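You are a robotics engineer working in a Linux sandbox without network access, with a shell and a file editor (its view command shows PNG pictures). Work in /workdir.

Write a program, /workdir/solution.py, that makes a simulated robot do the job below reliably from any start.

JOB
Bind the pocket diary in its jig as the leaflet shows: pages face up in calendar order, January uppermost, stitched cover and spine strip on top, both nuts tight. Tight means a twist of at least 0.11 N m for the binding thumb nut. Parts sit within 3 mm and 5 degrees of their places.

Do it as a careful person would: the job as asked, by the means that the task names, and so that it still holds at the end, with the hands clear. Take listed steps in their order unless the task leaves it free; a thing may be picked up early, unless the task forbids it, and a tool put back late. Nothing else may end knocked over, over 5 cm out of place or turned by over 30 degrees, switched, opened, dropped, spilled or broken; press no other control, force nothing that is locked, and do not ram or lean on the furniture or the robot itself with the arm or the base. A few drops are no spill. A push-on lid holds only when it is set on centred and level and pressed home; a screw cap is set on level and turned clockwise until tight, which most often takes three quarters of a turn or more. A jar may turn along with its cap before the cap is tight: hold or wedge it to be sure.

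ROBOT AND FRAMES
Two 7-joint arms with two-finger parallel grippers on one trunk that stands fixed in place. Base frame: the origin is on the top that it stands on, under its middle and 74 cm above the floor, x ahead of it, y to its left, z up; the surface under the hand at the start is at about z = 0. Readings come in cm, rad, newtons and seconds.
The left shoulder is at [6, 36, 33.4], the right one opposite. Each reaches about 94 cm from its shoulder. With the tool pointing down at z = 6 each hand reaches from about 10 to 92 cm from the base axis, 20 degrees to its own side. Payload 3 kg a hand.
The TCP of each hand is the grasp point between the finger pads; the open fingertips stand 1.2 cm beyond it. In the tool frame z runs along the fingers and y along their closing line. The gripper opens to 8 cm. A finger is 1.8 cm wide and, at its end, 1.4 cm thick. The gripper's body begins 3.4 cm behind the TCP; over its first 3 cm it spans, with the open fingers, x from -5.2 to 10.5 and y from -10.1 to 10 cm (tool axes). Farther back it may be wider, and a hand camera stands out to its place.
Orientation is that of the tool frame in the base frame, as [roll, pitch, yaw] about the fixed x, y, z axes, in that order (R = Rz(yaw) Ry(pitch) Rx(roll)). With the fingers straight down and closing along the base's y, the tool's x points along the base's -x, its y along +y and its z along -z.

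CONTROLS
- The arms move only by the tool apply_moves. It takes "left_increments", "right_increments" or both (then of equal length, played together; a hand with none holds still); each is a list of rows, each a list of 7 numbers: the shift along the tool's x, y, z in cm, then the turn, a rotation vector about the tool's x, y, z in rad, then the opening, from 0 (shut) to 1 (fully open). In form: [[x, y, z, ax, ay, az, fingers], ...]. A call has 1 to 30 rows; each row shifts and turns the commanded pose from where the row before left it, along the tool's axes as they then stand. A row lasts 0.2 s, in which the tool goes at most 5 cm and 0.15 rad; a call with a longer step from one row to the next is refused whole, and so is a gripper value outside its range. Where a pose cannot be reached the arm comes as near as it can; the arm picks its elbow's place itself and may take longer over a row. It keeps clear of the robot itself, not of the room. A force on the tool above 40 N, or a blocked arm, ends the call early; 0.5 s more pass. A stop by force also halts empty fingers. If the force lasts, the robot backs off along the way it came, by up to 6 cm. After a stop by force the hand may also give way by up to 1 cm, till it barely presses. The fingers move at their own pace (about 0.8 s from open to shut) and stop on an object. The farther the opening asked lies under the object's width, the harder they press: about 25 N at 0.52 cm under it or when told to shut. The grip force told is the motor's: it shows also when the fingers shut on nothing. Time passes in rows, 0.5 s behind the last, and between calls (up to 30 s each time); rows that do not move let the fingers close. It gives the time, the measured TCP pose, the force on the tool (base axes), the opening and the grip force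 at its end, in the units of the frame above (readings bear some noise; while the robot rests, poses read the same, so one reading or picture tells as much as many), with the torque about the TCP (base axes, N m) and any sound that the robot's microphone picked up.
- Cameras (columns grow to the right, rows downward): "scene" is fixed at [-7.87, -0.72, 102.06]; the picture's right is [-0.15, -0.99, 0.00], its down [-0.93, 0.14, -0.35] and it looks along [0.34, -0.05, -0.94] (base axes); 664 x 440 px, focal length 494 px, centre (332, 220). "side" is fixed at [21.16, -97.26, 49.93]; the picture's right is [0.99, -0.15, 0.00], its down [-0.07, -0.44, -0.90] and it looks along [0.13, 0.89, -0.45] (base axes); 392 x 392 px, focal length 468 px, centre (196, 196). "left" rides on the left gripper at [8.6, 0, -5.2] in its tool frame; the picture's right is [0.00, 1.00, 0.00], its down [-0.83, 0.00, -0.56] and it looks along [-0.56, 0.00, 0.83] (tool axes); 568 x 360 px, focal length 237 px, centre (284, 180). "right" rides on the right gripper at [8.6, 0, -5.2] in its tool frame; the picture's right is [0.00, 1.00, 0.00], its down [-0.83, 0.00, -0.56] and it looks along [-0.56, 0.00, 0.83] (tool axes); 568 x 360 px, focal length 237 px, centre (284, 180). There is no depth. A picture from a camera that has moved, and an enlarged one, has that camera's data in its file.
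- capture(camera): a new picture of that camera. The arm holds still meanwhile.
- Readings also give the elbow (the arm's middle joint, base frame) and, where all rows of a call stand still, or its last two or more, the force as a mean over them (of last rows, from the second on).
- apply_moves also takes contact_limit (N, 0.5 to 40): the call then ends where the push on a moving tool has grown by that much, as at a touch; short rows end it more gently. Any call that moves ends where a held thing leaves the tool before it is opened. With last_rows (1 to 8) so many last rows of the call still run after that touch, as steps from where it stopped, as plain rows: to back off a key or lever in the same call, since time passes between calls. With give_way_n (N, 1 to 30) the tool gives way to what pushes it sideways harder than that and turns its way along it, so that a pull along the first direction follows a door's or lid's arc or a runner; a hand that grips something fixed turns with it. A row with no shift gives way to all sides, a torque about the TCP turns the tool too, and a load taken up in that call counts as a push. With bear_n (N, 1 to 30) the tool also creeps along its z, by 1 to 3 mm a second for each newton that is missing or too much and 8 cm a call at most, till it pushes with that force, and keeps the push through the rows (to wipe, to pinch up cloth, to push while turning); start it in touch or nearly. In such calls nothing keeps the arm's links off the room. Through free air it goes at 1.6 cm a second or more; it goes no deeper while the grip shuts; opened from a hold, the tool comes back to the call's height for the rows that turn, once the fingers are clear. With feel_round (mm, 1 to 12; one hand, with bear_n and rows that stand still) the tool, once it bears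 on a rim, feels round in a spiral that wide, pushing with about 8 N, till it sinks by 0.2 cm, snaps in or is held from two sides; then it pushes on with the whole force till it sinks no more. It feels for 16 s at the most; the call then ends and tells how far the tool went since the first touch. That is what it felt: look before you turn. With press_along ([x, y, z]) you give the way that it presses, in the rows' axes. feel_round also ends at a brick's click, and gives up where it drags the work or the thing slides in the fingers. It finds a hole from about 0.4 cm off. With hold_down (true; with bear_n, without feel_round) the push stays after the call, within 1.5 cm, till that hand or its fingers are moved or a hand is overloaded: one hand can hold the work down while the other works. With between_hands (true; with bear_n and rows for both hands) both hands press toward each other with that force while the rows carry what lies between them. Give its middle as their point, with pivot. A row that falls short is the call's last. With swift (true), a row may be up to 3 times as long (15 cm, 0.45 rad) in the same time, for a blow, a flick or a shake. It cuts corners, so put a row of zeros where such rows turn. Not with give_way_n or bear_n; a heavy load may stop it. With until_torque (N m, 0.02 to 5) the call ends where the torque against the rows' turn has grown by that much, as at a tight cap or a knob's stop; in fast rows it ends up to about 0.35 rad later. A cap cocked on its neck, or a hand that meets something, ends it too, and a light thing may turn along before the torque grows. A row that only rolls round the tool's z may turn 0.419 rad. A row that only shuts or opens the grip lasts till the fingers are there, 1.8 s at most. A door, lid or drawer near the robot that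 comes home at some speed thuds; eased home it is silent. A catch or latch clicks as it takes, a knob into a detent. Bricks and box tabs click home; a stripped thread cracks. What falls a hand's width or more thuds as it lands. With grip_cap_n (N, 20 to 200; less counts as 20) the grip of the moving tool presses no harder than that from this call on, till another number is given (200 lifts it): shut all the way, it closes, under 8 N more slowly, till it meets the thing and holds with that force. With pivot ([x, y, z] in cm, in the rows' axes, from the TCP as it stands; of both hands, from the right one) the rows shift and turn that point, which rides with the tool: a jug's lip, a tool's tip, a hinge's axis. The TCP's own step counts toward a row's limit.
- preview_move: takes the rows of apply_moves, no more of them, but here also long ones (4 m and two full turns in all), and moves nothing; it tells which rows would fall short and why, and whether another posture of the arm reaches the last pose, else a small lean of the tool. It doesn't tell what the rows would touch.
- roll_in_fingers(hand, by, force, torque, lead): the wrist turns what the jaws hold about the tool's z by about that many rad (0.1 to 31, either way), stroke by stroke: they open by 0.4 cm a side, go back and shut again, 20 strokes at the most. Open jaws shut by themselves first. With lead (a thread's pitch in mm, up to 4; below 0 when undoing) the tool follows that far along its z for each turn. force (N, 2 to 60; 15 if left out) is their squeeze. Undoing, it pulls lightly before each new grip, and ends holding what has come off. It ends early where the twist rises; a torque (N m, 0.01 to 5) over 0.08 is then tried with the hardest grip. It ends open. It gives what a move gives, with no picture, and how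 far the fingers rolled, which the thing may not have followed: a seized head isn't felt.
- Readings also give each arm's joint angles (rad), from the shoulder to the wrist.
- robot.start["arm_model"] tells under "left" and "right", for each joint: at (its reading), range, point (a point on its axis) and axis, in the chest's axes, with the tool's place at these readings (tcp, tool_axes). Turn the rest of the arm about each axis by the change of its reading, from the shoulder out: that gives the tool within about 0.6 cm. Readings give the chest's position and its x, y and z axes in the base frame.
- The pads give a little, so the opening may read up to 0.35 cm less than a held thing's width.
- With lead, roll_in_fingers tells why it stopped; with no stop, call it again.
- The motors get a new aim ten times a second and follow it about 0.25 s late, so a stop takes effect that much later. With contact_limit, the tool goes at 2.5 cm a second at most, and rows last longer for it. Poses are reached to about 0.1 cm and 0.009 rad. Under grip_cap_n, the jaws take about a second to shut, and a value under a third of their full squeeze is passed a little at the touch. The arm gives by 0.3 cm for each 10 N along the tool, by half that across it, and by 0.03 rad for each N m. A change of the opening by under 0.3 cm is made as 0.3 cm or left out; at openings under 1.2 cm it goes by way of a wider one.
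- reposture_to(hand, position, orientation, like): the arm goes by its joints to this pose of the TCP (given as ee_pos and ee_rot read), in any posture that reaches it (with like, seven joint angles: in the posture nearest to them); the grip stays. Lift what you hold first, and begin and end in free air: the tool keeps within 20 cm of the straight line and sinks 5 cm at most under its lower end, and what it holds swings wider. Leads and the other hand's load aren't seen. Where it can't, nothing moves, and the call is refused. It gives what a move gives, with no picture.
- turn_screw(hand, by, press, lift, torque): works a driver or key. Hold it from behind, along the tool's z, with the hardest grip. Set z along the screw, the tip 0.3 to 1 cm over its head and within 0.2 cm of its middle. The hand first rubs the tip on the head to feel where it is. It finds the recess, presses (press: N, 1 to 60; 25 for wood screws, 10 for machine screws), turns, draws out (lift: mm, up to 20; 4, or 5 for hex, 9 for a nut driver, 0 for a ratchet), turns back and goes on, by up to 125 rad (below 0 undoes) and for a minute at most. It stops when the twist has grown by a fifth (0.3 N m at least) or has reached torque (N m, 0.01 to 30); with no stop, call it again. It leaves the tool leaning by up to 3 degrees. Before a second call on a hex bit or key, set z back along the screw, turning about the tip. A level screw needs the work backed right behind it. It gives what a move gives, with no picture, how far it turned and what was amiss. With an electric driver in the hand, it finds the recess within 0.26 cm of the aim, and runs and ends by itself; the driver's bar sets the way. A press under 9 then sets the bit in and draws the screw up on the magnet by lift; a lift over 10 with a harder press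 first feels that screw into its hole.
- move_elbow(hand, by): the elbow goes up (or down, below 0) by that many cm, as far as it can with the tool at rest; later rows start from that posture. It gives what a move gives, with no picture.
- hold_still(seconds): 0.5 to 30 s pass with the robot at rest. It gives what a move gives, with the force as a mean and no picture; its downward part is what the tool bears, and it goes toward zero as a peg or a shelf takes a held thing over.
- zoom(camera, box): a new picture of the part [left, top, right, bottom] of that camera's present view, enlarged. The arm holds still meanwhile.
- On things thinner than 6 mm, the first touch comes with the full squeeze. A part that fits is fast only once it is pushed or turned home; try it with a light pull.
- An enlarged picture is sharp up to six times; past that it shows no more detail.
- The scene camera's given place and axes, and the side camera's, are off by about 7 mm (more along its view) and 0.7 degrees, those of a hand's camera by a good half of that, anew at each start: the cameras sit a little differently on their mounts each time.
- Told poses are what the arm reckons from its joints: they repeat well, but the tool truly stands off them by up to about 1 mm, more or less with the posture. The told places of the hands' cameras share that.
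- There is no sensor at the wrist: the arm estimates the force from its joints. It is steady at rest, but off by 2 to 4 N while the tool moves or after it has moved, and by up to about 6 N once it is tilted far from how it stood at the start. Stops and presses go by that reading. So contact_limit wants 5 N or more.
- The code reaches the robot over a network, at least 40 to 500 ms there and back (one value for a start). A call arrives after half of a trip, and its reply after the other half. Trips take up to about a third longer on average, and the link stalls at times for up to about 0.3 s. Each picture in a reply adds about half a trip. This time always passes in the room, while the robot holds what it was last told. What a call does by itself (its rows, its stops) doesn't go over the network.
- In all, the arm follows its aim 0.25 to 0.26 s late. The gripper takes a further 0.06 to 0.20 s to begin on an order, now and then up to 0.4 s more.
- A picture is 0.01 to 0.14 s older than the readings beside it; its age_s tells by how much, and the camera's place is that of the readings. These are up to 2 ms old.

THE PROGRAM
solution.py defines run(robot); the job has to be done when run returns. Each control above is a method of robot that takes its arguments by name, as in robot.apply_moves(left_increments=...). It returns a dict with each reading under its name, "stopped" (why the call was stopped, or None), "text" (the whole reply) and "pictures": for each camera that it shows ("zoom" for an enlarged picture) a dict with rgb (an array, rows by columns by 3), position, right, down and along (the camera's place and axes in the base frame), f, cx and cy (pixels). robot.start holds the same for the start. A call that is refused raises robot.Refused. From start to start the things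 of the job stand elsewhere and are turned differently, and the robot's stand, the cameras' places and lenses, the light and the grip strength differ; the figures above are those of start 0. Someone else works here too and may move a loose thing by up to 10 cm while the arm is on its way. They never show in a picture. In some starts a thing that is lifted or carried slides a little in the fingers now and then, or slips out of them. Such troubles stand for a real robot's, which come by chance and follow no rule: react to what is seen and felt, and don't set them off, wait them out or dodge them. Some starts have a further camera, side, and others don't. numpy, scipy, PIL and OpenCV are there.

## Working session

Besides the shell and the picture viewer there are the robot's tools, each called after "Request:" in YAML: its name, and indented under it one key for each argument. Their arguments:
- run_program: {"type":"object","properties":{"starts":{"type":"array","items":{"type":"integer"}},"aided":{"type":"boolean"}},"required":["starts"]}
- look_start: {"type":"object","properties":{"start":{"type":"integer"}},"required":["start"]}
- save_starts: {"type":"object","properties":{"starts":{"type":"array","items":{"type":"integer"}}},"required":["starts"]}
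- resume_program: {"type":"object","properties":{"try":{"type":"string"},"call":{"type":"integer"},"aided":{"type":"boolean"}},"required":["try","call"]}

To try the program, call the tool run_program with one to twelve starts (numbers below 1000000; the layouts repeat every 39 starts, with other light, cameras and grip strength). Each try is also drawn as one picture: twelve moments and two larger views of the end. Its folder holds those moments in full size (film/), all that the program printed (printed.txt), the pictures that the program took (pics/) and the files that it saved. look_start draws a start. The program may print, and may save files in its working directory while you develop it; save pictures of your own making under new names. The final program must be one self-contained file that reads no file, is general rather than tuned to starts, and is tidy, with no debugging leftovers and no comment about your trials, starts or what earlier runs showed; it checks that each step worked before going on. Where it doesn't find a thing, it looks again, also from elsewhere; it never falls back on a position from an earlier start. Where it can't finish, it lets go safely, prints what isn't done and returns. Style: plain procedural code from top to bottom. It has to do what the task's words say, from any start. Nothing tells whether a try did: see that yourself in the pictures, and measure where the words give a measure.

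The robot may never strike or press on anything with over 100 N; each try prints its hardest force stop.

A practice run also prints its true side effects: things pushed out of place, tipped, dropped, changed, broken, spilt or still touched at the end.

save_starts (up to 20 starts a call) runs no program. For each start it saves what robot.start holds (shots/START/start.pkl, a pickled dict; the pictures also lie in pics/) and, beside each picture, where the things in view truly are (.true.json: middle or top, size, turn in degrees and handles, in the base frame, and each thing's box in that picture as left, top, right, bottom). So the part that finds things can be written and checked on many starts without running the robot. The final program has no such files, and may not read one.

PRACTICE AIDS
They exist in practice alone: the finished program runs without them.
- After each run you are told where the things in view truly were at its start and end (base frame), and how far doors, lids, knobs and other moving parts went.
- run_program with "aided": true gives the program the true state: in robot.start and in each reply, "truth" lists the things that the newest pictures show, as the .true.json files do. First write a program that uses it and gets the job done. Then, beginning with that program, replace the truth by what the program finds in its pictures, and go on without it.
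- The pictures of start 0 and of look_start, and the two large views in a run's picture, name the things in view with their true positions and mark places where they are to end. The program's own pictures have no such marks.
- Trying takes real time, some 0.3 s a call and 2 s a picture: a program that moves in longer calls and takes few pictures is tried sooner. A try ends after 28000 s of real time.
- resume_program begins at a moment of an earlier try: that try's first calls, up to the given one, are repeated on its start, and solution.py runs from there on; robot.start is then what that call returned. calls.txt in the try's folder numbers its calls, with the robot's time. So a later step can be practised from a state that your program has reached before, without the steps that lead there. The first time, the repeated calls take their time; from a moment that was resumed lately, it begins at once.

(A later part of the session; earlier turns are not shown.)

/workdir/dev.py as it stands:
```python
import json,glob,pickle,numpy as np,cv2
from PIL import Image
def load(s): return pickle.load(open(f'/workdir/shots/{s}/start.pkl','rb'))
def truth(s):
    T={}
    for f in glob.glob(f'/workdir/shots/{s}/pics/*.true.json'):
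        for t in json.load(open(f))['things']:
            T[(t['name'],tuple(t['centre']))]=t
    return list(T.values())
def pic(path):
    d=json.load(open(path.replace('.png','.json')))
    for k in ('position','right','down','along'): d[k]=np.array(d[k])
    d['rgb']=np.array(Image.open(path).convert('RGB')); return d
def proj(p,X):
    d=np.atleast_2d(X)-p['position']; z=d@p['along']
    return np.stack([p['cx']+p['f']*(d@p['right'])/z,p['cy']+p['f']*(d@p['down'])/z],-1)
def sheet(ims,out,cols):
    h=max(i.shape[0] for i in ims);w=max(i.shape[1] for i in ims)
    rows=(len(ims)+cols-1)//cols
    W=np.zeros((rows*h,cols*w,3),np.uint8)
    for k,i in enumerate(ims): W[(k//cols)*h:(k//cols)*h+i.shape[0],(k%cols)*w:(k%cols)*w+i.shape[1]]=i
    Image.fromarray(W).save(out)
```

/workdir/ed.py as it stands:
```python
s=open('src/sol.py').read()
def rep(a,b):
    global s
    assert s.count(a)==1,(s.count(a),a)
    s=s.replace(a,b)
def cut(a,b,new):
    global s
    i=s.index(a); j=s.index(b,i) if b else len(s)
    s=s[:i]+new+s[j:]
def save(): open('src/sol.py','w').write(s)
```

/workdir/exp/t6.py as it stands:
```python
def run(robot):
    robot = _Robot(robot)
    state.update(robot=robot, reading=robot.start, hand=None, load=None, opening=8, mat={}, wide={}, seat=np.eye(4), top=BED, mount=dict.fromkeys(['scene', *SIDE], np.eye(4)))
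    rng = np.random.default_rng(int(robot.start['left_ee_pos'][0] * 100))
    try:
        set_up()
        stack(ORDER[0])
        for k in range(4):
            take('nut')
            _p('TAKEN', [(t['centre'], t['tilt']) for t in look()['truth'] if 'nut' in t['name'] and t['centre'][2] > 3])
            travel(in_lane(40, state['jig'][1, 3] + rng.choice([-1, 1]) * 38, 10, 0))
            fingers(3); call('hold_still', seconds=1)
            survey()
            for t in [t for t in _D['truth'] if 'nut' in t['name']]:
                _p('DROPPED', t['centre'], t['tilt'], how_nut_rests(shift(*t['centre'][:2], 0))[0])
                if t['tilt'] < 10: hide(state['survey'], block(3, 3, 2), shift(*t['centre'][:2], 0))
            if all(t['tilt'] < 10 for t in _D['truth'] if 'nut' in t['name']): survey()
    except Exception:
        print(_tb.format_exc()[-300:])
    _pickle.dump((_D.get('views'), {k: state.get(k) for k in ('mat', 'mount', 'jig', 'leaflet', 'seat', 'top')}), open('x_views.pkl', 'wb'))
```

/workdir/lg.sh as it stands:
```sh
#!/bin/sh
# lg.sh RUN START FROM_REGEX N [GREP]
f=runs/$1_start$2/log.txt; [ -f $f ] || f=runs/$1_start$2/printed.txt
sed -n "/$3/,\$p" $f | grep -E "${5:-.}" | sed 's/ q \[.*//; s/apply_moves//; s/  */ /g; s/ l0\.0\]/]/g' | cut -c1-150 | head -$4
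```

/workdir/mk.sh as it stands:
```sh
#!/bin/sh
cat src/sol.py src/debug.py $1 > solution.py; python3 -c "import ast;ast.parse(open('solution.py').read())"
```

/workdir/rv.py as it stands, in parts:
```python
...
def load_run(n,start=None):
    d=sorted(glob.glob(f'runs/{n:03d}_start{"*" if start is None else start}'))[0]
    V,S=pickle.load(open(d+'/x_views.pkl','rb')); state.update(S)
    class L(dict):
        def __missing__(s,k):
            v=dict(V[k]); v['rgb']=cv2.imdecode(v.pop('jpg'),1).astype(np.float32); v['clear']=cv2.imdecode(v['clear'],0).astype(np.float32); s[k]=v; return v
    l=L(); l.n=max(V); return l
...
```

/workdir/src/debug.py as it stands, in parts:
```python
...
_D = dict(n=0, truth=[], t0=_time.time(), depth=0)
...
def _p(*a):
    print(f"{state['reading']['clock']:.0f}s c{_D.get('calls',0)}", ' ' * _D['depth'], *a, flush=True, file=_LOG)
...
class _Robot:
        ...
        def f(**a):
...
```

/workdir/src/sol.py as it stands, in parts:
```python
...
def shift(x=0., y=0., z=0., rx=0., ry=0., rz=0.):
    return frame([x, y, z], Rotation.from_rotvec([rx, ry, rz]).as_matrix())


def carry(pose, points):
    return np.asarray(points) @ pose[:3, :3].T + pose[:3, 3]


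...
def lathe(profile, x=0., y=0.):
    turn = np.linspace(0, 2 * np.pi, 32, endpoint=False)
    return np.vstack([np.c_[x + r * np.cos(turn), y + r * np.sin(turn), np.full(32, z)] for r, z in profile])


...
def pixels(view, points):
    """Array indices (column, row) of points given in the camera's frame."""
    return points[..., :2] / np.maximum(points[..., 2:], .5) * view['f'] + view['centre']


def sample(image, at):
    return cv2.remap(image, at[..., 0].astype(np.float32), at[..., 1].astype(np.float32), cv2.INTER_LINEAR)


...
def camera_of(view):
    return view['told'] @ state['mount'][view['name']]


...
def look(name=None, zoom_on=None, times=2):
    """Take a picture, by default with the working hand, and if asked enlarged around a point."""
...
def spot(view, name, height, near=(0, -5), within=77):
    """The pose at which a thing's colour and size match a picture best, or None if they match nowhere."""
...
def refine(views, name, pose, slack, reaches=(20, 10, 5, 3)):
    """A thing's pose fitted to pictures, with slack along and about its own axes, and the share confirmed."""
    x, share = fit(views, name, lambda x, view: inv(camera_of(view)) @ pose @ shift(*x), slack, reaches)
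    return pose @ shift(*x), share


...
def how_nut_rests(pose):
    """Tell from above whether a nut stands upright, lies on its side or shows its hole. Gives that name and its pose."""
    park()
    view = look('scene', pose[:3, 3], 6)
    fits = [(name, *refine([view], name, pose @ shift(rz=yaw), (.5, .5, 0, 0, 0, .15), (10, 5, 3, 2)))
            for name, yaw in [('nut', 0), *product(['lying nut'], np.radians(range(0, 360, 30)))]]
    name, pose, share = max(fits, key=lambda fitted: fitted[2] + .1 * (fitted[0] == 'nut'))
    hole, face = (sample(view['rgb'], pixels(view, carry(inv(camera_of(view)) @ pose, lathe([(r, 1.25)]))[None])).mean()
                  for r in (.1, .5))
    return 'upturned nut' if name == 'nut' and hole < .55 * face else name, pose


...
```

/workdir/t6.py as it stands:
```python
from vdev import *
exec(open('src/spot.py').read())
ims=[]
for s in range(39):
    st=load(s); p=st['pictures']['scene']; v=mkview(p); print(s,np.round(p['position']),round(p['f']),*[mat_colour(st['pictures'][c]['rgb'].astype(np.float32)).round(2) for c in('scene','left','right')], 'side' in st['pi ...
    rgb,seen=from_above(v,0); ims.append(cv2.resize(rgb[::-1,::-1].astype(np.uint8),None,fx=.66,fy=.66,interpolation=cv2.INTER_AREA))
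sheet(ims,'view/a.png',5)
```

```bash
cd /workdir && sed -n '800,$p' src/sol.py
```

```text
def thread(name):
    """Lower the held part onto the posts, or the back cover into the jig, and let go once it is in."""
    rim = WALL_TOP if name == 'back cover' else POST_TIP
    goal = goal_of(name, state['jig'])
    if not travel(level(goal, LANE_HEIGHT - 1) @ inv(state['held'])):
        return
    for nudge in [(0, 0), (0, 0), (0, .1), (0, -.1), (.1, 0), (-.1, 0)]:
        if not line_up(name, rim, nudge):
            return
        start, held = tool(), state['held']
        tips = carry(start, finger_points(width()))[:, 2].min()
        drop = ((start @ held)[2, 3] - BED + .1) if name == 'back cover' else tips - goal[2, 3] - .15
        while drop > 0 and clearance(shift(z=-drop) @ start, width(), state['top']) < .25:
            drop -= .1
        move(shift(z=-drop) @ start, step=.25, contact_limit=7)
        seen = see_held(look(), name)
        now = tool() @ state['held']
        if seen and carry(now, POSTS)[:, 2].max() < rim - .3 and lean(now) < .1 and apart(held, state['held']) < .4:
            break
        move(shift(z=1.5) @ start, step=1)
    else:
        raise_by(LANE_HEIGHT - tool()[2, 3])
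        return
    fingers(SIZES[name][1] + 1.2)
    raise_by(LANE_HEIGHT - tool()[2, 3])


def is_seated(name):
    """Look whether a part lies in its place, and if so note anew where the posts stand."""
    over = frame([*state['jig'][:2, 3], LANE_HEIGHT], tool()[:3, :3])
    if apart(over, tool()) > 4:
        travel(over)
    view = look()
    jig = see_jig(view)
    goal = goal_of(name, jig)
    pose, share = refine([view], name, goal, (.15, .15, .3, .03, .03, .02), (10, 5, 3))
    if share < .5 or apart(pose, goal) > .3 or lean(pose) > .05:
        return False
    state['top'] = (goal - jig)[2, 3] + SIZES[name][2]
    posts, share = refine([view], 'posts', jig @ state['seat'], (.05, .05, 0, 0, 0, .005), (5, 3))
    if share > .4:
        state['seat'] = inv(jig) @ posts
    return True


def stack(name):
    for _ in range(6):
        take(name)
        thread(name)
        if holding(name):
            set_down()
        elif is_seated(name):
            return
    raise Trouble(f'the {name} did not go into its place')


# ---------------------------------------------------------------- nuts

def over_post(post, height, turn):
    """The upright tool over a post, turned by this much from the middle of the wrist's range."""
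    return shift(*post[:2, 3], height, rz=middle_yaw(state['hand'], post) + turn) @ DOWN


def move_nuts_clear():
    """Take nuts that the finished diary would shut in to handier places."""
    view = dict(state['survey'], clear=state['survey']['clear'].copy())
    for _ in POSTS:
        pose = search(view, 'nut', state['jig'][:2, 3], 22)
        if pose is not None and not is_handy('nut', pose) and pick('nut', pose) is not None:
            set_down()


def start_nut(post):
    """Feel the held nut onto a post's thread. Gives the post's pose, or None if the nut has slid or does not enter."""
    base = state['held'][:3, 3] * [1, 0, 1]
    if not travel(over_post(post, POST_TIP + 3, STROKE / 2)):
        return None
    view = look(zoom_on=carry(tool(), [0, 0, 1.8]))
    seen, share = refine([view], 'nut', view['tool'] @ state['held'], (.3, .3, 0, 0, 0, 0))
    if not holding('nut') or share < .2 or norm(seen[:3, 3] - carry(view['tool'], base)) > .4:
        return None
    hide(view, block(1.9, 1.9, 1.3, -.05), seen)
    post, _ = refine([view], 'post', post, (.1, .1, 0, 0, 0, 0), (10, 5, 3))
    for _ in range(2):
        for above in (.7, .35):
            move(shift(*carry(post, [0, 0, POST_TIP + above]) - carry(tool(), base)) @ tool(), step=.5)
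        if not holding('nut'):
            return None
        reply = call('apply_moves', **{f"{state['hand']}_increments": [[0] * 7] * 3}, bear_n=5, feel_round=5)
        depth = POST_TIP - carry(tool(), base)[2]
        if (0 if 'it sank' in reply['text'] else .15) < depth < .65:
            fingers(3)
            return post
    raise_by(LANE_HEIGHT - tool()[2, 3])
    return None


def roll(angle, pace, **options):
    """Turn the tool about its own axis, clockwise from above. Tells whether it was stopped."""
    count = int(abs(angle) / pace) + 1
    rows = [[0, 0, 0, 0, 0, angle / count, state['opening'] / 8]] * count
    return bool(call('apply_moves', **{f"{state['hand']}_increments": rows}, **options)['stopped'])


def roll_to(turn):
    """Turn the upright tool till it stands this far from the middle of the wrist's range."""
    roll(stance(state['hand'], tool())[3] - middle_yaw(state['hand'], tool()) - turn, .4)


def screw_down(post, free_strokes):
    """Turn the nut on a post stroke by stroke till it resists three short, slow turns in a row.
    Tells whether it is 'tight', 'loose' or 'gone'."""
    result = 'loose'
    for stroke in range(free_strokes + 7):
        roll_to(STROKE / 2)
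        move(over_post(post, STACK_TOP + 1.42, STROKE / 2), step=.5)
        fingers(0)
        if not holding('nut'):
            result = 'gone'
        elif stroke >= free_strokes and all(roll(.23, .04, until_torque=TIGHT) for _ in range(3)):
            result = 'tight'
        roll_to(-STROKE / 2)
        fingers(3)
        if result != 'loose':
            break
    raise_by(LANE_HEIGHT - tool()[2, 3])
    return result


def nut_is_down(post):
    goal = post @ shift(z=STACK_TOP)
    pose, share = refine([look(zoom_on=goal[:3, 3])], 'nut', goal, (.1, .1, .5, 0, 0, 0))
    return share > .25 and abs(pose[2, 3] - STACK_TOP) < .3


def fasten(index):
    """Screw a nut down on a post. Gives the hand that did it and the post's pose."""
    for _ in range(6):
        take('nut')
        post = start_nut(level(state['jig'] @ state['seat'] @ shift(*POSTS[index]), 0))
        if post is not None and screw_down(post, 8) != 'gone':
            return state['hand'], post
        if holding('nut'):
            set_down()
        survey()
    raise Trouble('a nut did not go onto its post')


def check_tight(hand, post):
    use(hand)
    state['opening'] = 3
    if not travel(over_post(post, LANE_HEIGHT, STROKE / 2)):
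        raise Trouble('a nut could not be reached to check it')
    if screw_down(post, 0) != 'tight' or not nut_is_down(post):
        raise Trouble('a nut is not known to be down and tight')


# ---------------------------------------------------------------- the job

def withdraw():
    """Put down whatever is held and take the hand away."""
    if state['hand'] and state['load'] and holding(state['load']):
        try:
            set_down()
        except Trouble:
            raise_by(-tool()[2, 3], step=.5, contact_limit=5)
            fingers(open_width(state['load']))
    park()


def run(robot):
    state.update(robot=robot, reading=robot.start, hand=None, load=None, opening=8, mat={}, wide={}, seat=np.eye(4), top=BED,
                 mount=dict.fromkeys(['scene', *SIDE], np.eye(4)))
    try:
        set_up()
        stack(ORDER[0])
        move_nuts_clear()
        for name in ORDER[1:]:
            stack(name)
        survey()
        for hand, post in reversed([fasten(index) for index in range(len(POSTS))]):
            check_tight(hand, post)
        print('The diary is bound and both nuts are tight.')
    except (Trouble, robot.Refused) as trouble:
        print(f'Not finished: {trouble}.')
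    try:
        withdraw()
    except (Trouble, robot.Refused) as trouble:
        print(f'The hand was not taken away: {trouble}.')
```

```bash
cd /workdir && python3 - <<'E'
s=open('exp/t6.py').read()
s=s.replace("""_p('TAKEN', [(t['centre'], t['tilt']) for t in look()['truth'] if""","""look(); _p('TAKEN', [(t['centre'], t['tilt']) for t in _D['truth'] if""")
open('exp/t6.py','w').write(s)
E
./mk.sh exp/t6.py
```

```text
(no output)
```

Request:
run_program:
  starts: [0,11,26,32]
  aided: true

```text
start 0: the program ran to its end; ended at 267 s after 148 calls; force stops 0; side effects: none; picture: runs/034_start0/film.png
truly, at the start (base frame, cm): back cover middle [37.4, 14.1, 4.1], turned -80.0 degrees; purple page block middle [22.3, -26.4, 2.2], turned -89.0 degrees; orange page block middle [22.2, 20.5, 2.2], turned -80.0 degrees; blue page block middle [35.9, -17.2, 2.2], turned -89.0 degrees; yellow page block middle [23.9, 11.6, 2.2], turned -80.0 degrees; green page block middle [36.1, -26.2, 2.2], turned -89.0 degrees; pink page block middle [35.8, 23.0, 2.2], turned -80.0 degrees; stitched front cover middle [22.1, -17.4, 2.2], turned -89.0 degrees; spine strip middle [37.3, -37.5, 1.8], turned -97.0 degrees; binding thumb nut middle [47.4, -21.9, 0.6], turned -172.0 degrees; binding thumb nut middle [38.3, -49.5, 0.6], turned -27.0 degrees; strip rest middle [32.3, -36.9, 0.8], turned -97.0 degrees; leaflet middle [63.0, -0.4, 13.3], turned -98.0 degrees; gathering board middle [29.1, -21.8, 1.0], turned -89.0 degrees; cotton reel middle [67.6, -55.0, 2.8], turned -90.0 degrees; cotton reel middle [62.6, -62.0, 2.8], turned -90.0 degrees
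truly, at the end (base frame, cm): back cover middle [31.6, -5.0, 4.7], turned -90.0 degrees; purple page block middle [22.3, -26.4, 2.2], turned -89.0 degrees; orange page block middle [22.2, 20.5, 2.2], turned -80.0 degrees; blue page block middle [35.9, -17.2, 2.2], turned -89.0 degrees; yellow page block middle [23.9, 11.6, 2.2], turned -80.0 degrees; green page block middle [36.1, -26.2, 2.2], turned -89.0 degrees; pink page block middle [35.8, 23.0, 2.2], turned -80.0 degrees; stitched front cover middle [22.1, -17.4, 2.2], turned -89.0 degrees; spine strip middle [37.3, -37.5, 1.8], turned -97.0 degrees; binding thumb nut middle [47.4, -21.9, 0.6], turned -172.0 degrees; binding thumb nut middle [40.0, 33.0, 0.6], turned 120.0 degrees

start 11: the program ran to its end; ended at 358 s after 199 calls; force stops 0; side effects: none; picture: runs/034_start11/film.png
truly, at the start (base frame, cm): back cover middle [43.4, 22.9, 4.1], turned -78.0 degrees; purple page block middle [23.2, -18.7, 2.2], turned -88.0 degrees; orange page block middle [28.0, 28.8, 2.2], turned -78.0 degrees; blue page block middle [36.7, -9.3, 2.2], turned -88.0 degrees; yellow page block middle [29.9, 20.0, 2.2], turned -78.0 degrees; green page block middle [37.0, -18.3, 2.2], turned -88.0 degrees; pink page block middle [41.5, 31.7, 2.2], turned -78.0 degrees; stitched front cover middle [22.9, -9.7, 2.2], turned -88.0 degrees; spine strip middle [47.8, -29.4, 1.8], turned -72.0 degrees; binding thumb nut middle [21.6, -27.0, 0.6], turned 117.0 degrees; binding thumb nut middle [44.6, 0.3, 0.6], turned -95.0 degrees; leaflet middle [63.1, 12.0, 13.3], turned -93.0 degrees; gathering board middle [35.7, 25.8, 1.0], turned -78.0 degrees; strip rest middle [43.1, -30.9, 0.8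], turned -72.0 degrees; cotton reel middle [67.6, -45.0, 2.8], turned -90.0 degrees; gathering board middle [30.0, -14.0, 1.0], turned -88.0 degrees
truly, at the end (base frame, cm): back cover middle [31.6, 5.0, 4.7], turned -90.0 degrees; purple page block middle [23.2, -18.7, 2.2], turned -88.0 degrees; orange page block middle [28.0, 28.8, 2.2], turned -78.0 degrees; blue page block middle [36.7, -9.3, 2.2], turned -88.0 degrees; yellow page block middle [29.9, 20.0, 2.2], turned -78.0 degrees; green page block middle [37.0, -18.3, 2.2], turned -88.0 degrees; pink page block middle [41.5, 31.7, 2.2], turned -78.0 degrees; stitched front cover middle [22.9, -9.7, 2.2], turned -88.0 degrees; spine strip middle [47.8, -29.4, 1.8], turned -72.0 degrees; binding thumb nut middle [40.6, 36.9, 0.6], turned 125.0 degrees; binding thumb nut middle [44.6, 0.3, 0.6], turned -95.0 degrees

start 26: the program ran to its end; ended at 382 s after 213 calls; force stops 0; side effects: none; picture: runs/034_start26/film.png
truly, at the start (base frame, cm): back cover middle [30.1, 9.8, 4.1], turned -122.0 degrees; purple page block middle [21.7, -26.5, 2.2], turned -95.0 degrees; orange page block middle [23.1, 24.7, 2.2], turned -122.0 degrees; blue page block middle [36.2, -18.7, 2.2], turned -95.0 degrees; yellow page block middle [18.4, 17.1, 2.2], turned -122.0 degrees; green page block middle [35.5, -27.6, 2.2], turned -95.0 degrees; pink page block middle [34.8, 17.5, 2.2], turned -122.0 degrees; stitched front cover middle [22.5, -17.6, 2.2], turned -95.0 degrees; spine strip middle [33.1, -37.9, 1.8], turned -90.0 degrees; binding thumb nut middle [43.0, -50.3, 0.6], turned 4.0 degrees; binding thumb nut middle [42.3, -41.5, 0.6], turned -126.0 degrees; leaflet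 middle [61.1, 3.5, 13.3], turned -89.0 degrees; gathering board middle [29.0, -22.6, 1.0], turned -95.0 degrees; strip rest middle [28.1, -37.9, 0.8], turned -90.0 degrees; gathering board middle [26.6, 17.2, 1.0], turned -122.0 degrees; cotton reel middle [67.6, -55.0, 2.8], turned -90.0 degrees
truly, at the end (base frame, cm): back cover middle [31.6, -5.0, 4.7], turned -90.0 degrees; purple page block middle [21.7, -26.5, 2.2], turned -95.0 degrees; orange page block middle [23.1, 24.7, 2.2], turned -122.0 degrees; blue page block middle [36.2, -18.7, 2.2], turned -95.0 degrees; yellow page block middle [18.4, 17.1, 2.2], turned -122.0 degrees; green page block middle [35.5, -27.6, 2.2], turned -95.0 degrees; pink page block middle [34.8, 17.5, 2.2], turned -122.0 degrees; stitched front cover middle [22.5, -17.6, 2.2], turned -95.0 degrees; spine strip middle [33.0, -37.9, 1.8], turned -90.0 degrees; binding thumb nut middle [40.1, -37.3, 0.6], turned -25.0 degrees; binding thumb nut middle [49.5, -35.7, 0.6], turned -146.0 degrees

start 32: the program ran to its end; ended at 334 s after 182 calls; force stops 0; side effects: none; picture: runs/034_start32/film.png
truly, at the start (base frame, cm): back cover middle [41.9, 31.5, 4.1], turned -63.0 degrees; purple page block middle [16.2, -9.3, 2.2], turned -102.0 degrees; orange page block middle [25.5, 33.4, 2.2], turned -63.0 degrees; blue page block middle [31.5, -3.2, 2.2], turned -102.0 degrees; yellow page block middle [29.6, 25.3, 2.2], turned -63.0 degrees; green page block middle [29.7, -12.0, 2.2], turned -102.0 degrees; pink page block middle [37.8, 39.6, 2.2], turned -63.0 degrees; stitched front cover middle [18.0, -0.5, 2.2], turned -102.0 degrees; spine strip middle [33.4, -21.9, 1.8], turned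 -89.0 degrees; binding thumb nut middle [52.4, -19.2, 0.6], turned -115.0 degrees; binding thumb nut middle [28.2, -29.6, 0.6], turned 145.0 degrees; leaflet middle [61.4, 14.3, 13.3], turned -91.0 degrees; gathering board middle [33.7, 32.4, 1.0], turned -63.0 degrees
truly, at the end (base frame, cm): back cover middle [31.6, 10.0, 4.7], turned -90.0 degrees; purple page block middle [16.2, -9.3, 2.2], turned -102.0 degrees; orange page block middle [25.5, 33.4, 2.2], turned -63.0 degrees; blue page block middle [31.5, -3.2, 2.2], turned -102.0 degrees; yellow page block middle [29.6, 25.3, 2.2], turned -63.0 degrees; green page block middle [29.7, -12.0, 2.2], turned -102.0 degrees; pink page block middle [37.8, 39.6, 2.2], turned -63.0 degrees; stitched front cover middle [18.0, -0.5, 2.2], turned -102.0 degrees; spine strip middle [33.4, -21.9, 1.8], turned -89.0 degrees; binding thumb nut middle [52.4, -19.2, 0.6], turned -115.0 degrees; binding thumb nut middle [39.9, -28.0, 0.6], turned 146.0 degrees
```

```bash
cd /workdir; for s in 0 11 26 32; do echo == $s; grep -E "TAKEN|DROPPED|how_nut" runs/034_start$s/log.txt | cut -c1-170; tail -3 runs/034_start$s/printed.txt; done
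```

```text
== 0
115s c65   = how_nut_rests (nut,[37.99 -50.31 -0.00 y0.5 l0.0])
136s c76  TAKEN [([38.4, -49.6, 8.1], 1)]
147s c83  = how_nut_rests (nut,[47.59 -22.36 0.00 y-0.6 l0.0])
147s c83  DROPPED [47.4, -21.9, 0.6] 0 nut
147s c84  = how_nut_rests (nut,[39.74 -43.67 0.00 y0.4 l0.0])
147s c84  DROPPED [40.0, -43.0, 0.6] 0 nut
147s c86   = how_nut_rests (nut,[39.74 -43.67 -0.00 y0.2 l0.0])
172s c97  TAKEN [([39.9, -42.9, 8.1], 0)]
185s c104  = how_nut_rests (nut,[47.59 -22.36 0.00 y-0.4 l0.0])
185s c104  DROPPED [47.4, -21.9, 0.6] 0 nut
185s c105  = how_nut_rests (lying nut,[39.73 -43.36 -0.00 y-90.0 l0.0])
185s c105  DROPPED [40.1, -43.0, 0.6] 0 lying nut
185s c107   = how_nut_rests (nut,[39.83 -43.72 0.00 y-0.2 l0.0])
208s c118  TAKEN [([40.0, -43.1, 7.9], 0)]
222s c125  = how_nut_rests (nut,[47.59 -22.36 0.00 y-0.5 l0.0])
222s c125  DROPPED [47.4, -21.9, 0.6] 0 nut
222s c126  = how_nut_rests (nut,[39.83 -43.69 0.00 y-0.1 l0.0])
222s c126  DROPPED [40.0, -43.1, 0.6] 0 nut
222s c128   = how_nut_rests (nut,[39.82 -43.73 0.00 y-0.2 l0.0])
246s c139  TAKEN [([40.0, -43.1, 8.1], 1)]
265s c146  = how_nut_rests (nut,[47.59 -22.36 0.00 y-0.3 l0.0])
265s c146  DROPPED [47.4, -21.9, 0.6] 0 nut
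265s c147  = how_nut_rests (lying nut,[40.38 33.34 0.00 y57.5 l0.0])
265s c147  DROPPED [40.0, 33.0, 0.6] 0 lying nut
== 11
120s c67   = how_nut_rests (nut,[21.43 -26.67 -0.00 y3.0 l0.0])
146s c78  TAKEN [([21.6, -27.0, 8.2], 0)]
162s c85  = how_nut_rests (nut,[39.87 -32.82 -0.00 y-0.1 l0.0])
162s c85  DROPPED [39.9, -33.0, 1.2] 0 nut
162s c86  = how_nut_rests (nut,[44.38 0.37 -0.00 y-0.2 l0.0])
162s c86  DROPPED [44.6, 0.3, 0.6] 0 nut
162s c88   = how_nut_rests (nut,[39.86 -32.82 -0.00 y0.8 l0.0])
212s c115  TAKEN [([43.8, -38.0, 8.1], 1)]
225s c122  = how_nut_rests (nut,[39.99 -32.70 -0.00 y1.0 l0.0])
225s c122  DROPPED [40.0, -32.9, 1.2] 0 nut
225s c123  = how_nut_rests (nut,[44.38 0.37 -0.00 y-0.0 l0.0])
225s c123  DROPPED [44.6, 0.3, 0.6] 0 nut
225s c125   = how_nut_rests (nut,[39.99 -32.70 -0.00 y0.4 l0.0])
275s c153  TAKEN [([43.2, -38.1, 8.1], 0)]
287s c160  = how_nut_rests (nut,[40.01 -32.89 -0.00 y1.3 l0.0])
287s c160  DROPPED [40.1, -33.0, 1.2] 0 nut
287s c161  = how_nut_rests (nut,[44.38 0.38 -0.00 y0.4 l0.0])
287s c161  DROPPED [44.6, 0.3, 0.6] 0 nut
287s c163   = how_nut_rests (nut,[40.01 -32.89 -0.00 y1.3 l0.0])
334s c190  TAKEN [([43.8, -38.0, 8.1], 0)]
355s c197  = how_nut_rests (nut,[40.56 36.76 -0.00 y1.2 l0.0])
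355s c197  DROPPED [40.6, 36.9, 0.6] 0 nut
355s c198  = how_nut_rests (nut,[44.38 0.37 -0.00 y-1.2 l0.0])
355s c198  DROPPED [44.6, 0.3, 0.6] 0 nut
== 26
103s c67   = how_nut_rests (nut,[42.62 -41.51 0.00 y-0.2 l0.0])
122s c78  TAKEN [([42.4, -41.4, 8.1], 0)]
140s c85  = how_nut_rests (nut,[43.38 -50.26 0.00 y-2.1 l0.0])
140s c85  DROPPED [43.0, -50.3, 0.6] 0 nut
140s c86  = how_nut_rests (lying nut,[39.04 33.10 -0.00 y31.5 l0.0])
140s c86  DROPPED [39.7, 32.8, 0.6] 0 lying nut
140s c88   = how_nut_rests (nut,[39.20 33.25 -0.00 y1.1 l0.0])
161s c99  TAKEN [([39.6, 32.7, 8.2], 0)]
181s c106  = how_nut_rests (nut,[43.37 -50.26 0.00 y-0.8 l0.0])
181s c106  DROPPED [43.0, -50.3, 0.6] 0 nut
181s c107  = how_nut_rests (upturned nut,[41.38 -39.15 0.00 y-1.9 l0.0])
181s c107  DROPPED [41.1, -39.1, 0.6] 180 upturned nut
181s c108   = how_nut_rests (upturned nut,[41.39 -39.15 0.00 y-1.3 l0.0])
251s c141   = how_nut_rests (lying nut,[50.62 -42.34 -0.00 y150.2 l0.0])
292s c162   = how_nut_rests (nut,[43.37 -50.25 -0.00 y1.3 l0.0])
311s c173  TAKEN [([42.9, -50.1, 8.1], 1)]
329s c180  = how_nut_rests (lying nut,[39.09 32.99 -0.00 y120.0 l0.0])
329s c180  DROPPED [39.6, 32.8, 0.6] 0 lying nut
329s c181  = how_nut_rests (nut,[49.70 -35.57 0.00 y0.2 l0.0])
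329s c181  DROPPED [49.5, -35.7, 0.6] 0 nut
329s c183   = how_nut_rests (nut,[39.07 33.25 0.00 y-0.2 l0.0])
363s c204  TAKEN [([40.6, 27.9, 8.1], 0)]
381s c211  = how_nut_rests (nut,[40.29 -37.27 0.00 y-0.4 l0.0])
381s c211  DROPPED [40.1, -37.3, 0.6] 0 nut
381s c212  = how_nut_rests (nut,[49.70 -35.57 0.00 y-0.2 l0.0])
381s c212  DROPPED [49.5, -35.7, 0.6] 0 nut
== 32
119s c65   = how_nut_rests (nut,[27.98 -29.78 0.00 y0.8 l0.0])
145s c76  TAKEN [([28.1, -29.5, 8.2], 0)]
162s c83  = how_nut_rests (nut,[52.42 -19.45 0.00 y-1.6 l0.0])
162s c83  DROPPED [52.4, -19.2, 0.6] 0 nut
162s c84  = how_nut_rests (nut,[39.64 48.37 0.00 y-0.7 l0.0])
162s c84  DROPPED [39.6, 48.1, 0.6] 0 nut
162s c86   = how_nut_rests (nut,[39.64 48.37 0.00 y-0.8 l0.0])
211s c114  TAKEN [([33.9, 47.9, 8.1], 0)]
231s c121  = how_nut_rests (nut,[52.42 -19.45 0.00 y-1.4 l0.0])
231s c121  DROPPED [52.4, -19.2, 0.6] 0 nut
231s c122  = how_nut_rests (nut,[40.17 -28.20 -0.00 y-1.9 l0.0])
231s c122  DROPPED [40.3, -28.0, 0.6] 0 nut
231s c124   = how_nut_rests (nut,[40.17 -28.21 -0.00 y-0.2 l0.0])
256s c135  TAKEN [([40.2, -27.9, 8.2], 0)]
268s c142  = how_nut_rests (nut,[52.42 -19.45 0.00 y-1.5 l0.0])
268s c142  DROPPED [52.4, -19.2, 0.6] 0 nut
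268s c143  = how_nut_rests (nut,[39.78 -28.24 -0.00 y-0.6 l0.0])
268s c143  DROPPED [39.9, -28.0, 0.6] 0 nut
268s c145   = how_nut_rests (nut,[39.78 -28.24 -0.00 y-0.2 l0.0])
319s c173  TAKEN [([43.8, -24.0, 8.1], 0)]
331s c180  = how_nut_rests (nut,[52.42 -19.46 0.00 y-1.7 l0.0])
331s c180  DROPPED [52.4, -19.2, 0.6] 0 nut
331s c181  = how_nut_rests (nut,[39.83 -28.28 0.00 y-0.7 l0.0])
331s c181  DROPPED [39.9, -28.0, 0.6] 0 nut
```

```bash
cd /workdir && cat rv.py && cat t15.py && ./lg.sh 034 26 "c108 " 45
```

```text
import pickle,sys,glob
exec(open('src/sol.py').read())
from dev import sheet,Image
np.set_printoptions(precision=3,suppress=True,linewidth=200)
def load_run(n,start=None):
    d=sorted(glob.glob(f'runs/{n:03d}_start{"*" if start is None else start}'))[0]
    V,S=pickle.load(open(d+'/x_views.pkl','rb')); state.update(S)
    class L(dict):
        def __missing__(s,k):
            v=dict(V[k]); v['rgb']=cv2.imdecode(v.pop('jpg'),1).astype(np.float32); v['clear']=cv2.imdecode(v['clear'],0).astype(np.float32); s[k]=v; return v
    l=L(); l.n=max(V); return l
def draw(v,name=None,pose=None,reach=3,k=2):
    im=cv2.resize((v['rgb']*(.8+.2*v['clear'][...,None])).astype(np.uint8),None,fx=k,fy=k,interpolation=cv2.INTER_CUBIC)
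    cv2.putText(im,str(v['n']),(5,22),0,.8,(255,255,0),2)
    if name is None: return im
    T=inv(camera_of(v))@pose
    for s,c in model_of(name):
        for u in outline(v,s,T)[1]: cv2.circle(im,tuple(np.round((u+.5)*k-.5).astype(int).tolist()),1,(0,255,255),-1)
        P,at,n,w=find_edges(v,s,c,T,reach)
        for u,ww in zip(at,w):
            if ww>.3: cv2.circle(im,tuple(np.round((u+.5)*k-.5).astype(int).tolist()),1,(255,0,0),-1)
    return im
def P(x,y,z,yaw=0): return shift(x,y,z,rz=np.radians(yaw))
if __name__=='__main__':
    V=load_run(int(sys.argv[1]),None if sys.argv[2]=='-' else sys.argv[2]); ids=[int(a) for a in sys.argv[3:]]
    sheet([draw(V[i],k=1) for i in ids],'view/a.png',min(3,len(ids)))
from rv import *
ims=[]
for s,ns in ((7,(108,109,110,111,112,113,116,117)),(19,(122,123,125,126,109,110,112,113))):
    V=load_run(28,s)
    for n in ns:
        v=V[n]; T=[t for t in v['truth'] if 'nut' in t['name']]
        t=min(T,key=lambda t:norm(np.array(t['centre'])-v['tool'][:3,3]))
        u=pixels(v,carry(inv(camera_of(v)),t['centre'])); 
        c=cv2.getRectSubPix(v['rgb'],(60,60),(float(u[0]),float(u[1]))).astype(np.uint8); c=cv2.resize(c,None,fx=3,fy=3,interpolation=cv2.INTER_CUBIC)
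        cv2.putText(c,f"{n} {t['tilt']}",(2,14),0,.5,(255,255,0),1); ims.append(c)
print(t)
sheet(ims,'view/a.png',8)
181s c108 refine (v37) nut ([41.39 -39.15 0.00 y-1.3],1.00) d [ 0.14 -0.15 0. ] T[41.1, -39.1] z0.0 y26 l180
181s c108 refine (v37) lying ([41.17 -39.06 -0.00 y-0.2],0.52) d [-0.08 -0.06 -0. ] T[41.1, -39.1] z0.0 y26 l180
181s c108 refine (v37) lying ([41.18 -39.09 0.00 y27.7],0.33) d [-0.1 -0.04 0. ] T[41.1, -39.1] z0.0 y26 l180
181s c108 refine (v37) lying ([41.20 -39.08 0.00 y60.2],0.49) d [-0.1 -0. 0. ] T[41.1, -39.1] z0.0 y26 l180
181s c108 refine (v37) lying ([41.23 -39.10 0.00 y92.7],0.50) d [-0.1 0.02 0. ] T[41.1, -39.1] z0.0 y26 l180
181s c108 refine (v37) lying ([41.28 -39.09 0.00 y119.8],0.64) d [-0.09 0.02 0. ] T[41.1, -39.1] z0.0 y26 l180
181s c108 refine (v37) lying ([41.31 -39.07 0.00 y150.8],0.61) d [-0.09 0.03 0. ] T[41.1, -39.1] z0.0 y26 l180
181s c108 refine (v37) lying ([41.33 -39.06 0.00 y179.7],0.50) d [-0.08 0.06 0. ] T[41.1, -39.1] z0.0 y26 l180
181s c108 refine (v37) lying ([41.30 -39.02 0.00 y-151.4],0.44) d [-0.04 0.04 0. ] T[41.1, -39.1] z0.0 y26 l180
181s c108 refine (v37) lying ([41.32 -38.94 0.00 y-118.5],0.49) d [-0.09 0.03 0. ] T[41.1, -39.1] z0.0 y26 l180
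181s c108 refine (v37) lying ([41.25 -38.96 0.00 y-89.1],0.51) d [-0.04 0. 0. ] T[41.1, -39.1] z0.0 y26 l180
181s c108 refine (v37) lying ([41.24 -39.01 0.00 y-58.0],0.56) d [ 0. -0.02 0. ] T[41.1, -39.1] z0.0 y26 l180
181s c108 refine (v37) lying ([41.21 -39.02 -0.00 y-33.3],0.75) d [-0.03 -0.04 -0. ] T[41.1, -39.1] z0.0 y26 l180
181s c108 = how_nut_rests (upturned nut,[41.39 -39.15 0.00 y-1.3])
181s c108 pick upturned nut [41.39 -39.15 0.00 y-1.3]
190s c110 grip right [ 60. -28.] (0, True) previews 14
193s c112 spot v38 upturn [41.25 -39.00 0.00 y0.0] T[41.1, -39.1] z0.0 y26 l180
193s c112 refine (v38) upturn ([41.10 -39.26 -0.00 y-1.3],0.92) d [-0.14 -0.26 -0. ] T[41.1, -39.1] z0.0 y26 l180
193s c112 refine (v38) upturn ([41.10 -39.26 -0.00 y-1.3],0.92) d [-0. -0. -0.] T[41.1, -39.1] z0.0 y26 l180
193s c112 refine (v38) upturn ([41.10 -39.26 -0.00 y-1.4],0.92) d [-0. 0. -0.] T[41.1, -39.1] z0.0 y26 l180
193s c112 share 0.92
196s c114 refine (v38,v39) upturn ([41.15 -39.17 -0.07 y-1.5],0.81) d [ 0.05 0.09 -0.07] T[41.1, -39.1] z0.0 y26 l180
196s c114 refine (v38,v39) upturn ([41.09 -39.29 -0.00 y-1.5],0.77) d [-0.07 -0.12 -0. ] T[41.1, -39.1] z0.0 y26 l180
196s c114 refine (v38,v39) upturn ([41.08 -39.30 -0.00 y-1.6],0.77) d [-0. -0.01 -0. ] T[41.1, -39.1] z0.0 y26 l180
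196s c114 share 0.70
196s c115 ! stopped in row 5 (right hand): touch; the commande [40.54, -40.32, 3.43] F [0.0, 1.9, 1.7] w 3.4 q 
199s c116 = close_on False
200s c117 fingers 3.44 -> 3.4 [40.53 -40.31 3.52 y58.7 l28.0]
216s c122 grip right [150. -28.] (0, True) previews 15
221s c124 spot v40 upturn [41.75 -39.50 -0.00 y0.0] T[41.1, -39.1] z0.0 y26 l180
221s c124 refine (v40) upturn ([41.32 -39.11 -0.00 y-1.6],0.93) d [-0.44 0.37 0. ] T[41.1, -39.1] z0.0 y26 l180
221s c124 refine (v40) upturn ([41.32 -39.11 0.00 y-1.6],0.93) d [-0. 0. 0.] T[41.1, -39.1] z0.0 y26 l180
221s c124 refine (v40) upturn ([41.31 -39.11 -0.00 y-1.6],0.94) d [-0. 0. -0.] T[41.1, -39.1] z0.0 y26 l180
221s c124 share 0.87
224s c126 refine (v40,v41) upturn ([41.30 -39.14 0.00 y-1.5],0.76) d [-0.02 -0.03 0. ] T[41.1, -39.1] z0.0 y26 l180
224s c126 refine (v40,v41) upturn ([41.29 -39.15 0.00 y-1.5],0.76) d [-0. -0.01 0. ] T[41.1, -39.1] z0.0 y26 l180
224s c126 refine (v40,v41) upturn ([41.29 -39.15 0.00 y-1.5],0.77) d [-0. -0. 0.] T[41.1, -39.1] z0.0 y26 l180
224s c126 share 0.62
228s c128 fingers 0 -> 1.68 [41.56 -39.20 1.71 y148.5 l28.1]
228s c128 = close_on True
230s c130 = pick [41.29 -39.15 0.00 y-1.5]
230s c130 = fetch [41.29 -39.15 0.00 y-1.5]
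230s c130 set_down
236s c134 ! stopped in row 10 (right hand): touch; the command [49.65, -41.78, 1.44] F [5.0, 0.5, 4.6] w 1.68 q 
240s c136 fingers 3.44 -> 3.47 [49.60 -41.77 1.52 y148.3 l53.1]
```

```bash
cd /workdir && cat > t16.py <<'E'
from rv import *
def how(view,pose,reaches):
    fits = [(name, *refine([view], name, pose @ shift(rz=yaw), (.5, .5, 0, 0, 0, .15), reaches))
            for name, yaw in [('nut', 0), *product(['lying nut'], np.radians(range(0, 360, 30)))]]
    name, pose, share = max(fits, key=lambda fitted: fitted[2] + .1 * (fitted[0] == 'nut'))
    hole, face = (sample(view['rgb'], pixels(view, carry(inv(camera_of(view)) @ pose, lathe([(r, 1.25)]))[None])).mean() for r in (.1, .5))
    return name[:5], round(fits[0][2],2), round(max(f[2] for f in fits[1:]),2), round(hole/face,2)
ims=[]
for s in (0,11,26,32):
    V=load_run(34,s); seen=[]
    for n in range(1,V.n+1):
        v=V[n]
        if v['name']!='scene' or v['f']<2000: continue
        T=[t for t in v['truth'] if 'nut' in t['name']]
        if not T: continue
        t=T[0]; 
        if any(norm(np.array(t['centre'])-q)<.5 for q in seen): continue
        seen.append(np.array(t['centre']))
        p=spot(v,'nut',0,t['centre'][:2],3)
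        if p is None: print(s,n,'none'); continue
        print(s,n,t['centre'],t['tilt'],[how(v,p@shift(*d),r) for d in [(0,0),(.3,0)] for r in [(10,5,3,2),(20,10,5,3,2)]])
        u=pixels(v,carry(inv(camera_of(v))@p,[0,0,.6])); c=cv2.getRectSubPix(v['rgb'],(100,100),(float(u[0]),float(u[1]))).astype(np.uint8); cv2.putText(c,f"{s}:{n} {t['tilt']}",(2,12),0,.4,(255,255,0),1); ims.append(c)
sheet(ims,'view/a.png',10)
E
python3 t16.py | sed 's/np.float64//g; s/np.float32//g; s/[()]//g'
```

```text
0 21 none
11 22 [21.6, -27.0, 0.6] 0 ['nut', 0.89, 0.6, 0.96, 'nut', 0.91, 0.6, 0.96, 'lying', 0.37, 0.58, 0.99, 'nut', 0.89, 0.61, 0.96]
11 27 [39.9, -33.0, 1.2] 0 ['nut', 0.49, 0.54, 1.0, 'nut', 0.66, 0.61, 0.87, 'nut', 0.54, 0.56, 1.0, 'nut', 0.54, 0.56, 1.0]
11 57 [40.6, 36.9, 0.6] 0 ['nut', 1.0, 0.7, 0.91, 'nut', 1.0, 0.72, 0.91, 'nut', 1.0, 0.73, 0.91, 'nut', 0.97, 0.73, 0.91]
26 22 [43.0, -50.3, 0.6] 0 ['nut', 1.0, 0.78, 0.82, 'nut', 1.0, 0.75, 0.81, 'nut', 1.0, 0.72, 0.82, 'nut', 1.0, 0.77, 0.81]
26 52 [39.6, 32.8, 0.6] 0 ['nut', 1.0, 0.62, 0.86, 'nut', 1.0, 0.65, 0.86, 'nut', 1.0, 0.65, 0.86, 'nut', 0.97, 0.68, 0.86]
26 63 [40.1, -37.3, 0.6] 0 ['nut', 0.96, 0.67, 0.78, 'nut', 0.96, 0.67, 0.78, 'nut', 0.96, 0.66, 0.78, 'nut', 0.96, 0.65, 0.78]
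32 21 none
```

View /workdir/view/a.png

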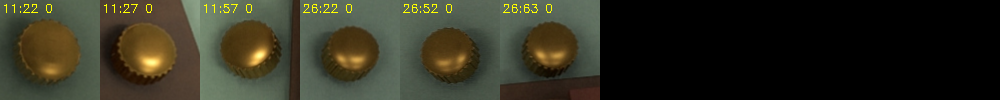

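```bash
cd /workdir && python3 - <<'E'
exec(open('ed.py').read())
rep("(.5, .5, 0, 0, 0, .15), (10, 5, 3, 2)))","(.5, .5, 0, 0, 0, .15), (20, 10, 5, 3, 2)))")
save()
E
./mk.sh; ./lg.sh 034 26 "c141 " 16 "lying|nut"
```

```text
251s c141 refine (v43) nut ([50.82 -42.47 0.00 y-0.3],0.62) d [0.07 0.03 0. ] T[50.3, -42.5] z-0.3 y-32 l90
251s c141 refine (v43) lying ([50.45 -42.29 -0.00 y-0.7],0.69) d [-0.3 0.21 -0. ] T[50.3, -42.5] z-0.3 y-32 l90
251s c141 refine (v43) lying ([50.50 -42.35 -0.00 y27.4],0.56) d [-0.15 0.25 -0. ] T[50.3, -42.5] z-0.3 y-32 l90
251s c141 refine (v43) lying ([50.47 -42.48 -0.00 y59.2],0.39) d [-0.12 0.25 -0. ] T[50.3, -42.5] z-0.3 y-32 l90
251s c141 refine (v43) lying ([50.57 -42.38 -0.00 y94.0],0.66) d [ 0.12 0.18 -0. ] T[50.3, -42.5] z-0.3 y-32 l90
251s c141 refine (v43) lying ([50.63 -42.36 -0.00 y122.6],0.55) d [ 0.18 0.03 -0. ] T[50.3, -42.5] z-0.3 y-32 l90
251s c141 refine (v43) lying ([50.62 -42.34 -0.00 y150.2],1.00) d [ 0.19 -0.08 -0. ] T[50.3, -42.5] z-0.3 y-32 l90
251s c141 refine (v43) lying ([50.59 -42.33 -0.00 y-179.9],0.45) d [ 0.16 -0.17 -0. ] T[50.3, -42.5] z-0.3 y-32 l90
251s c141 refine (v43) lying ([50.65 -42.26 -0.00 y-152.3],0.53) d [-0.04 -0.25 -0. ] T[50.3, -42.5] z-0.3 y-32 l90
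251s c141 refine (v43) lying ([50.47 -42.50 -0.00 y-120.6],0.34) d [ 0.13 -0.24 -0. ] T[50.3, -42.5] z-0.3 y-32 l90
251s c141 refine (v43) lying ([50.56 -42.20 -0.00 y-86.7],0.69) d [-0.3 -0.19 -0. ] T[50.3, -42.5] z-0.3 y-32 l90
251s c141 refine (v43) lying ([50.51 -42.22 -0.00 y-58.8],0.55) d [-0.36 -0.07 -0. ] T[50.3, -42.5] z-0.3 y-32 l90
251s c141 refine (v43) lying ([50.49 -42.26 -0.00 y-29.3],1.00) d [-0.34 0.08 -0. ] T[50.3, -42.5] z-0.3 y-32 l90
251s c141 = how_nut_rests (lying nut,[50.62 -42.34 -0.00 y150.2])
251s c141 pick lying nut [50.62 -42.34 -0.00 y150.2]
263s c145 spot v44 lying [50.00 -42.25 -0.00 y0.0] T[50.3, -42.5] z-0.3 y-32 l90
```

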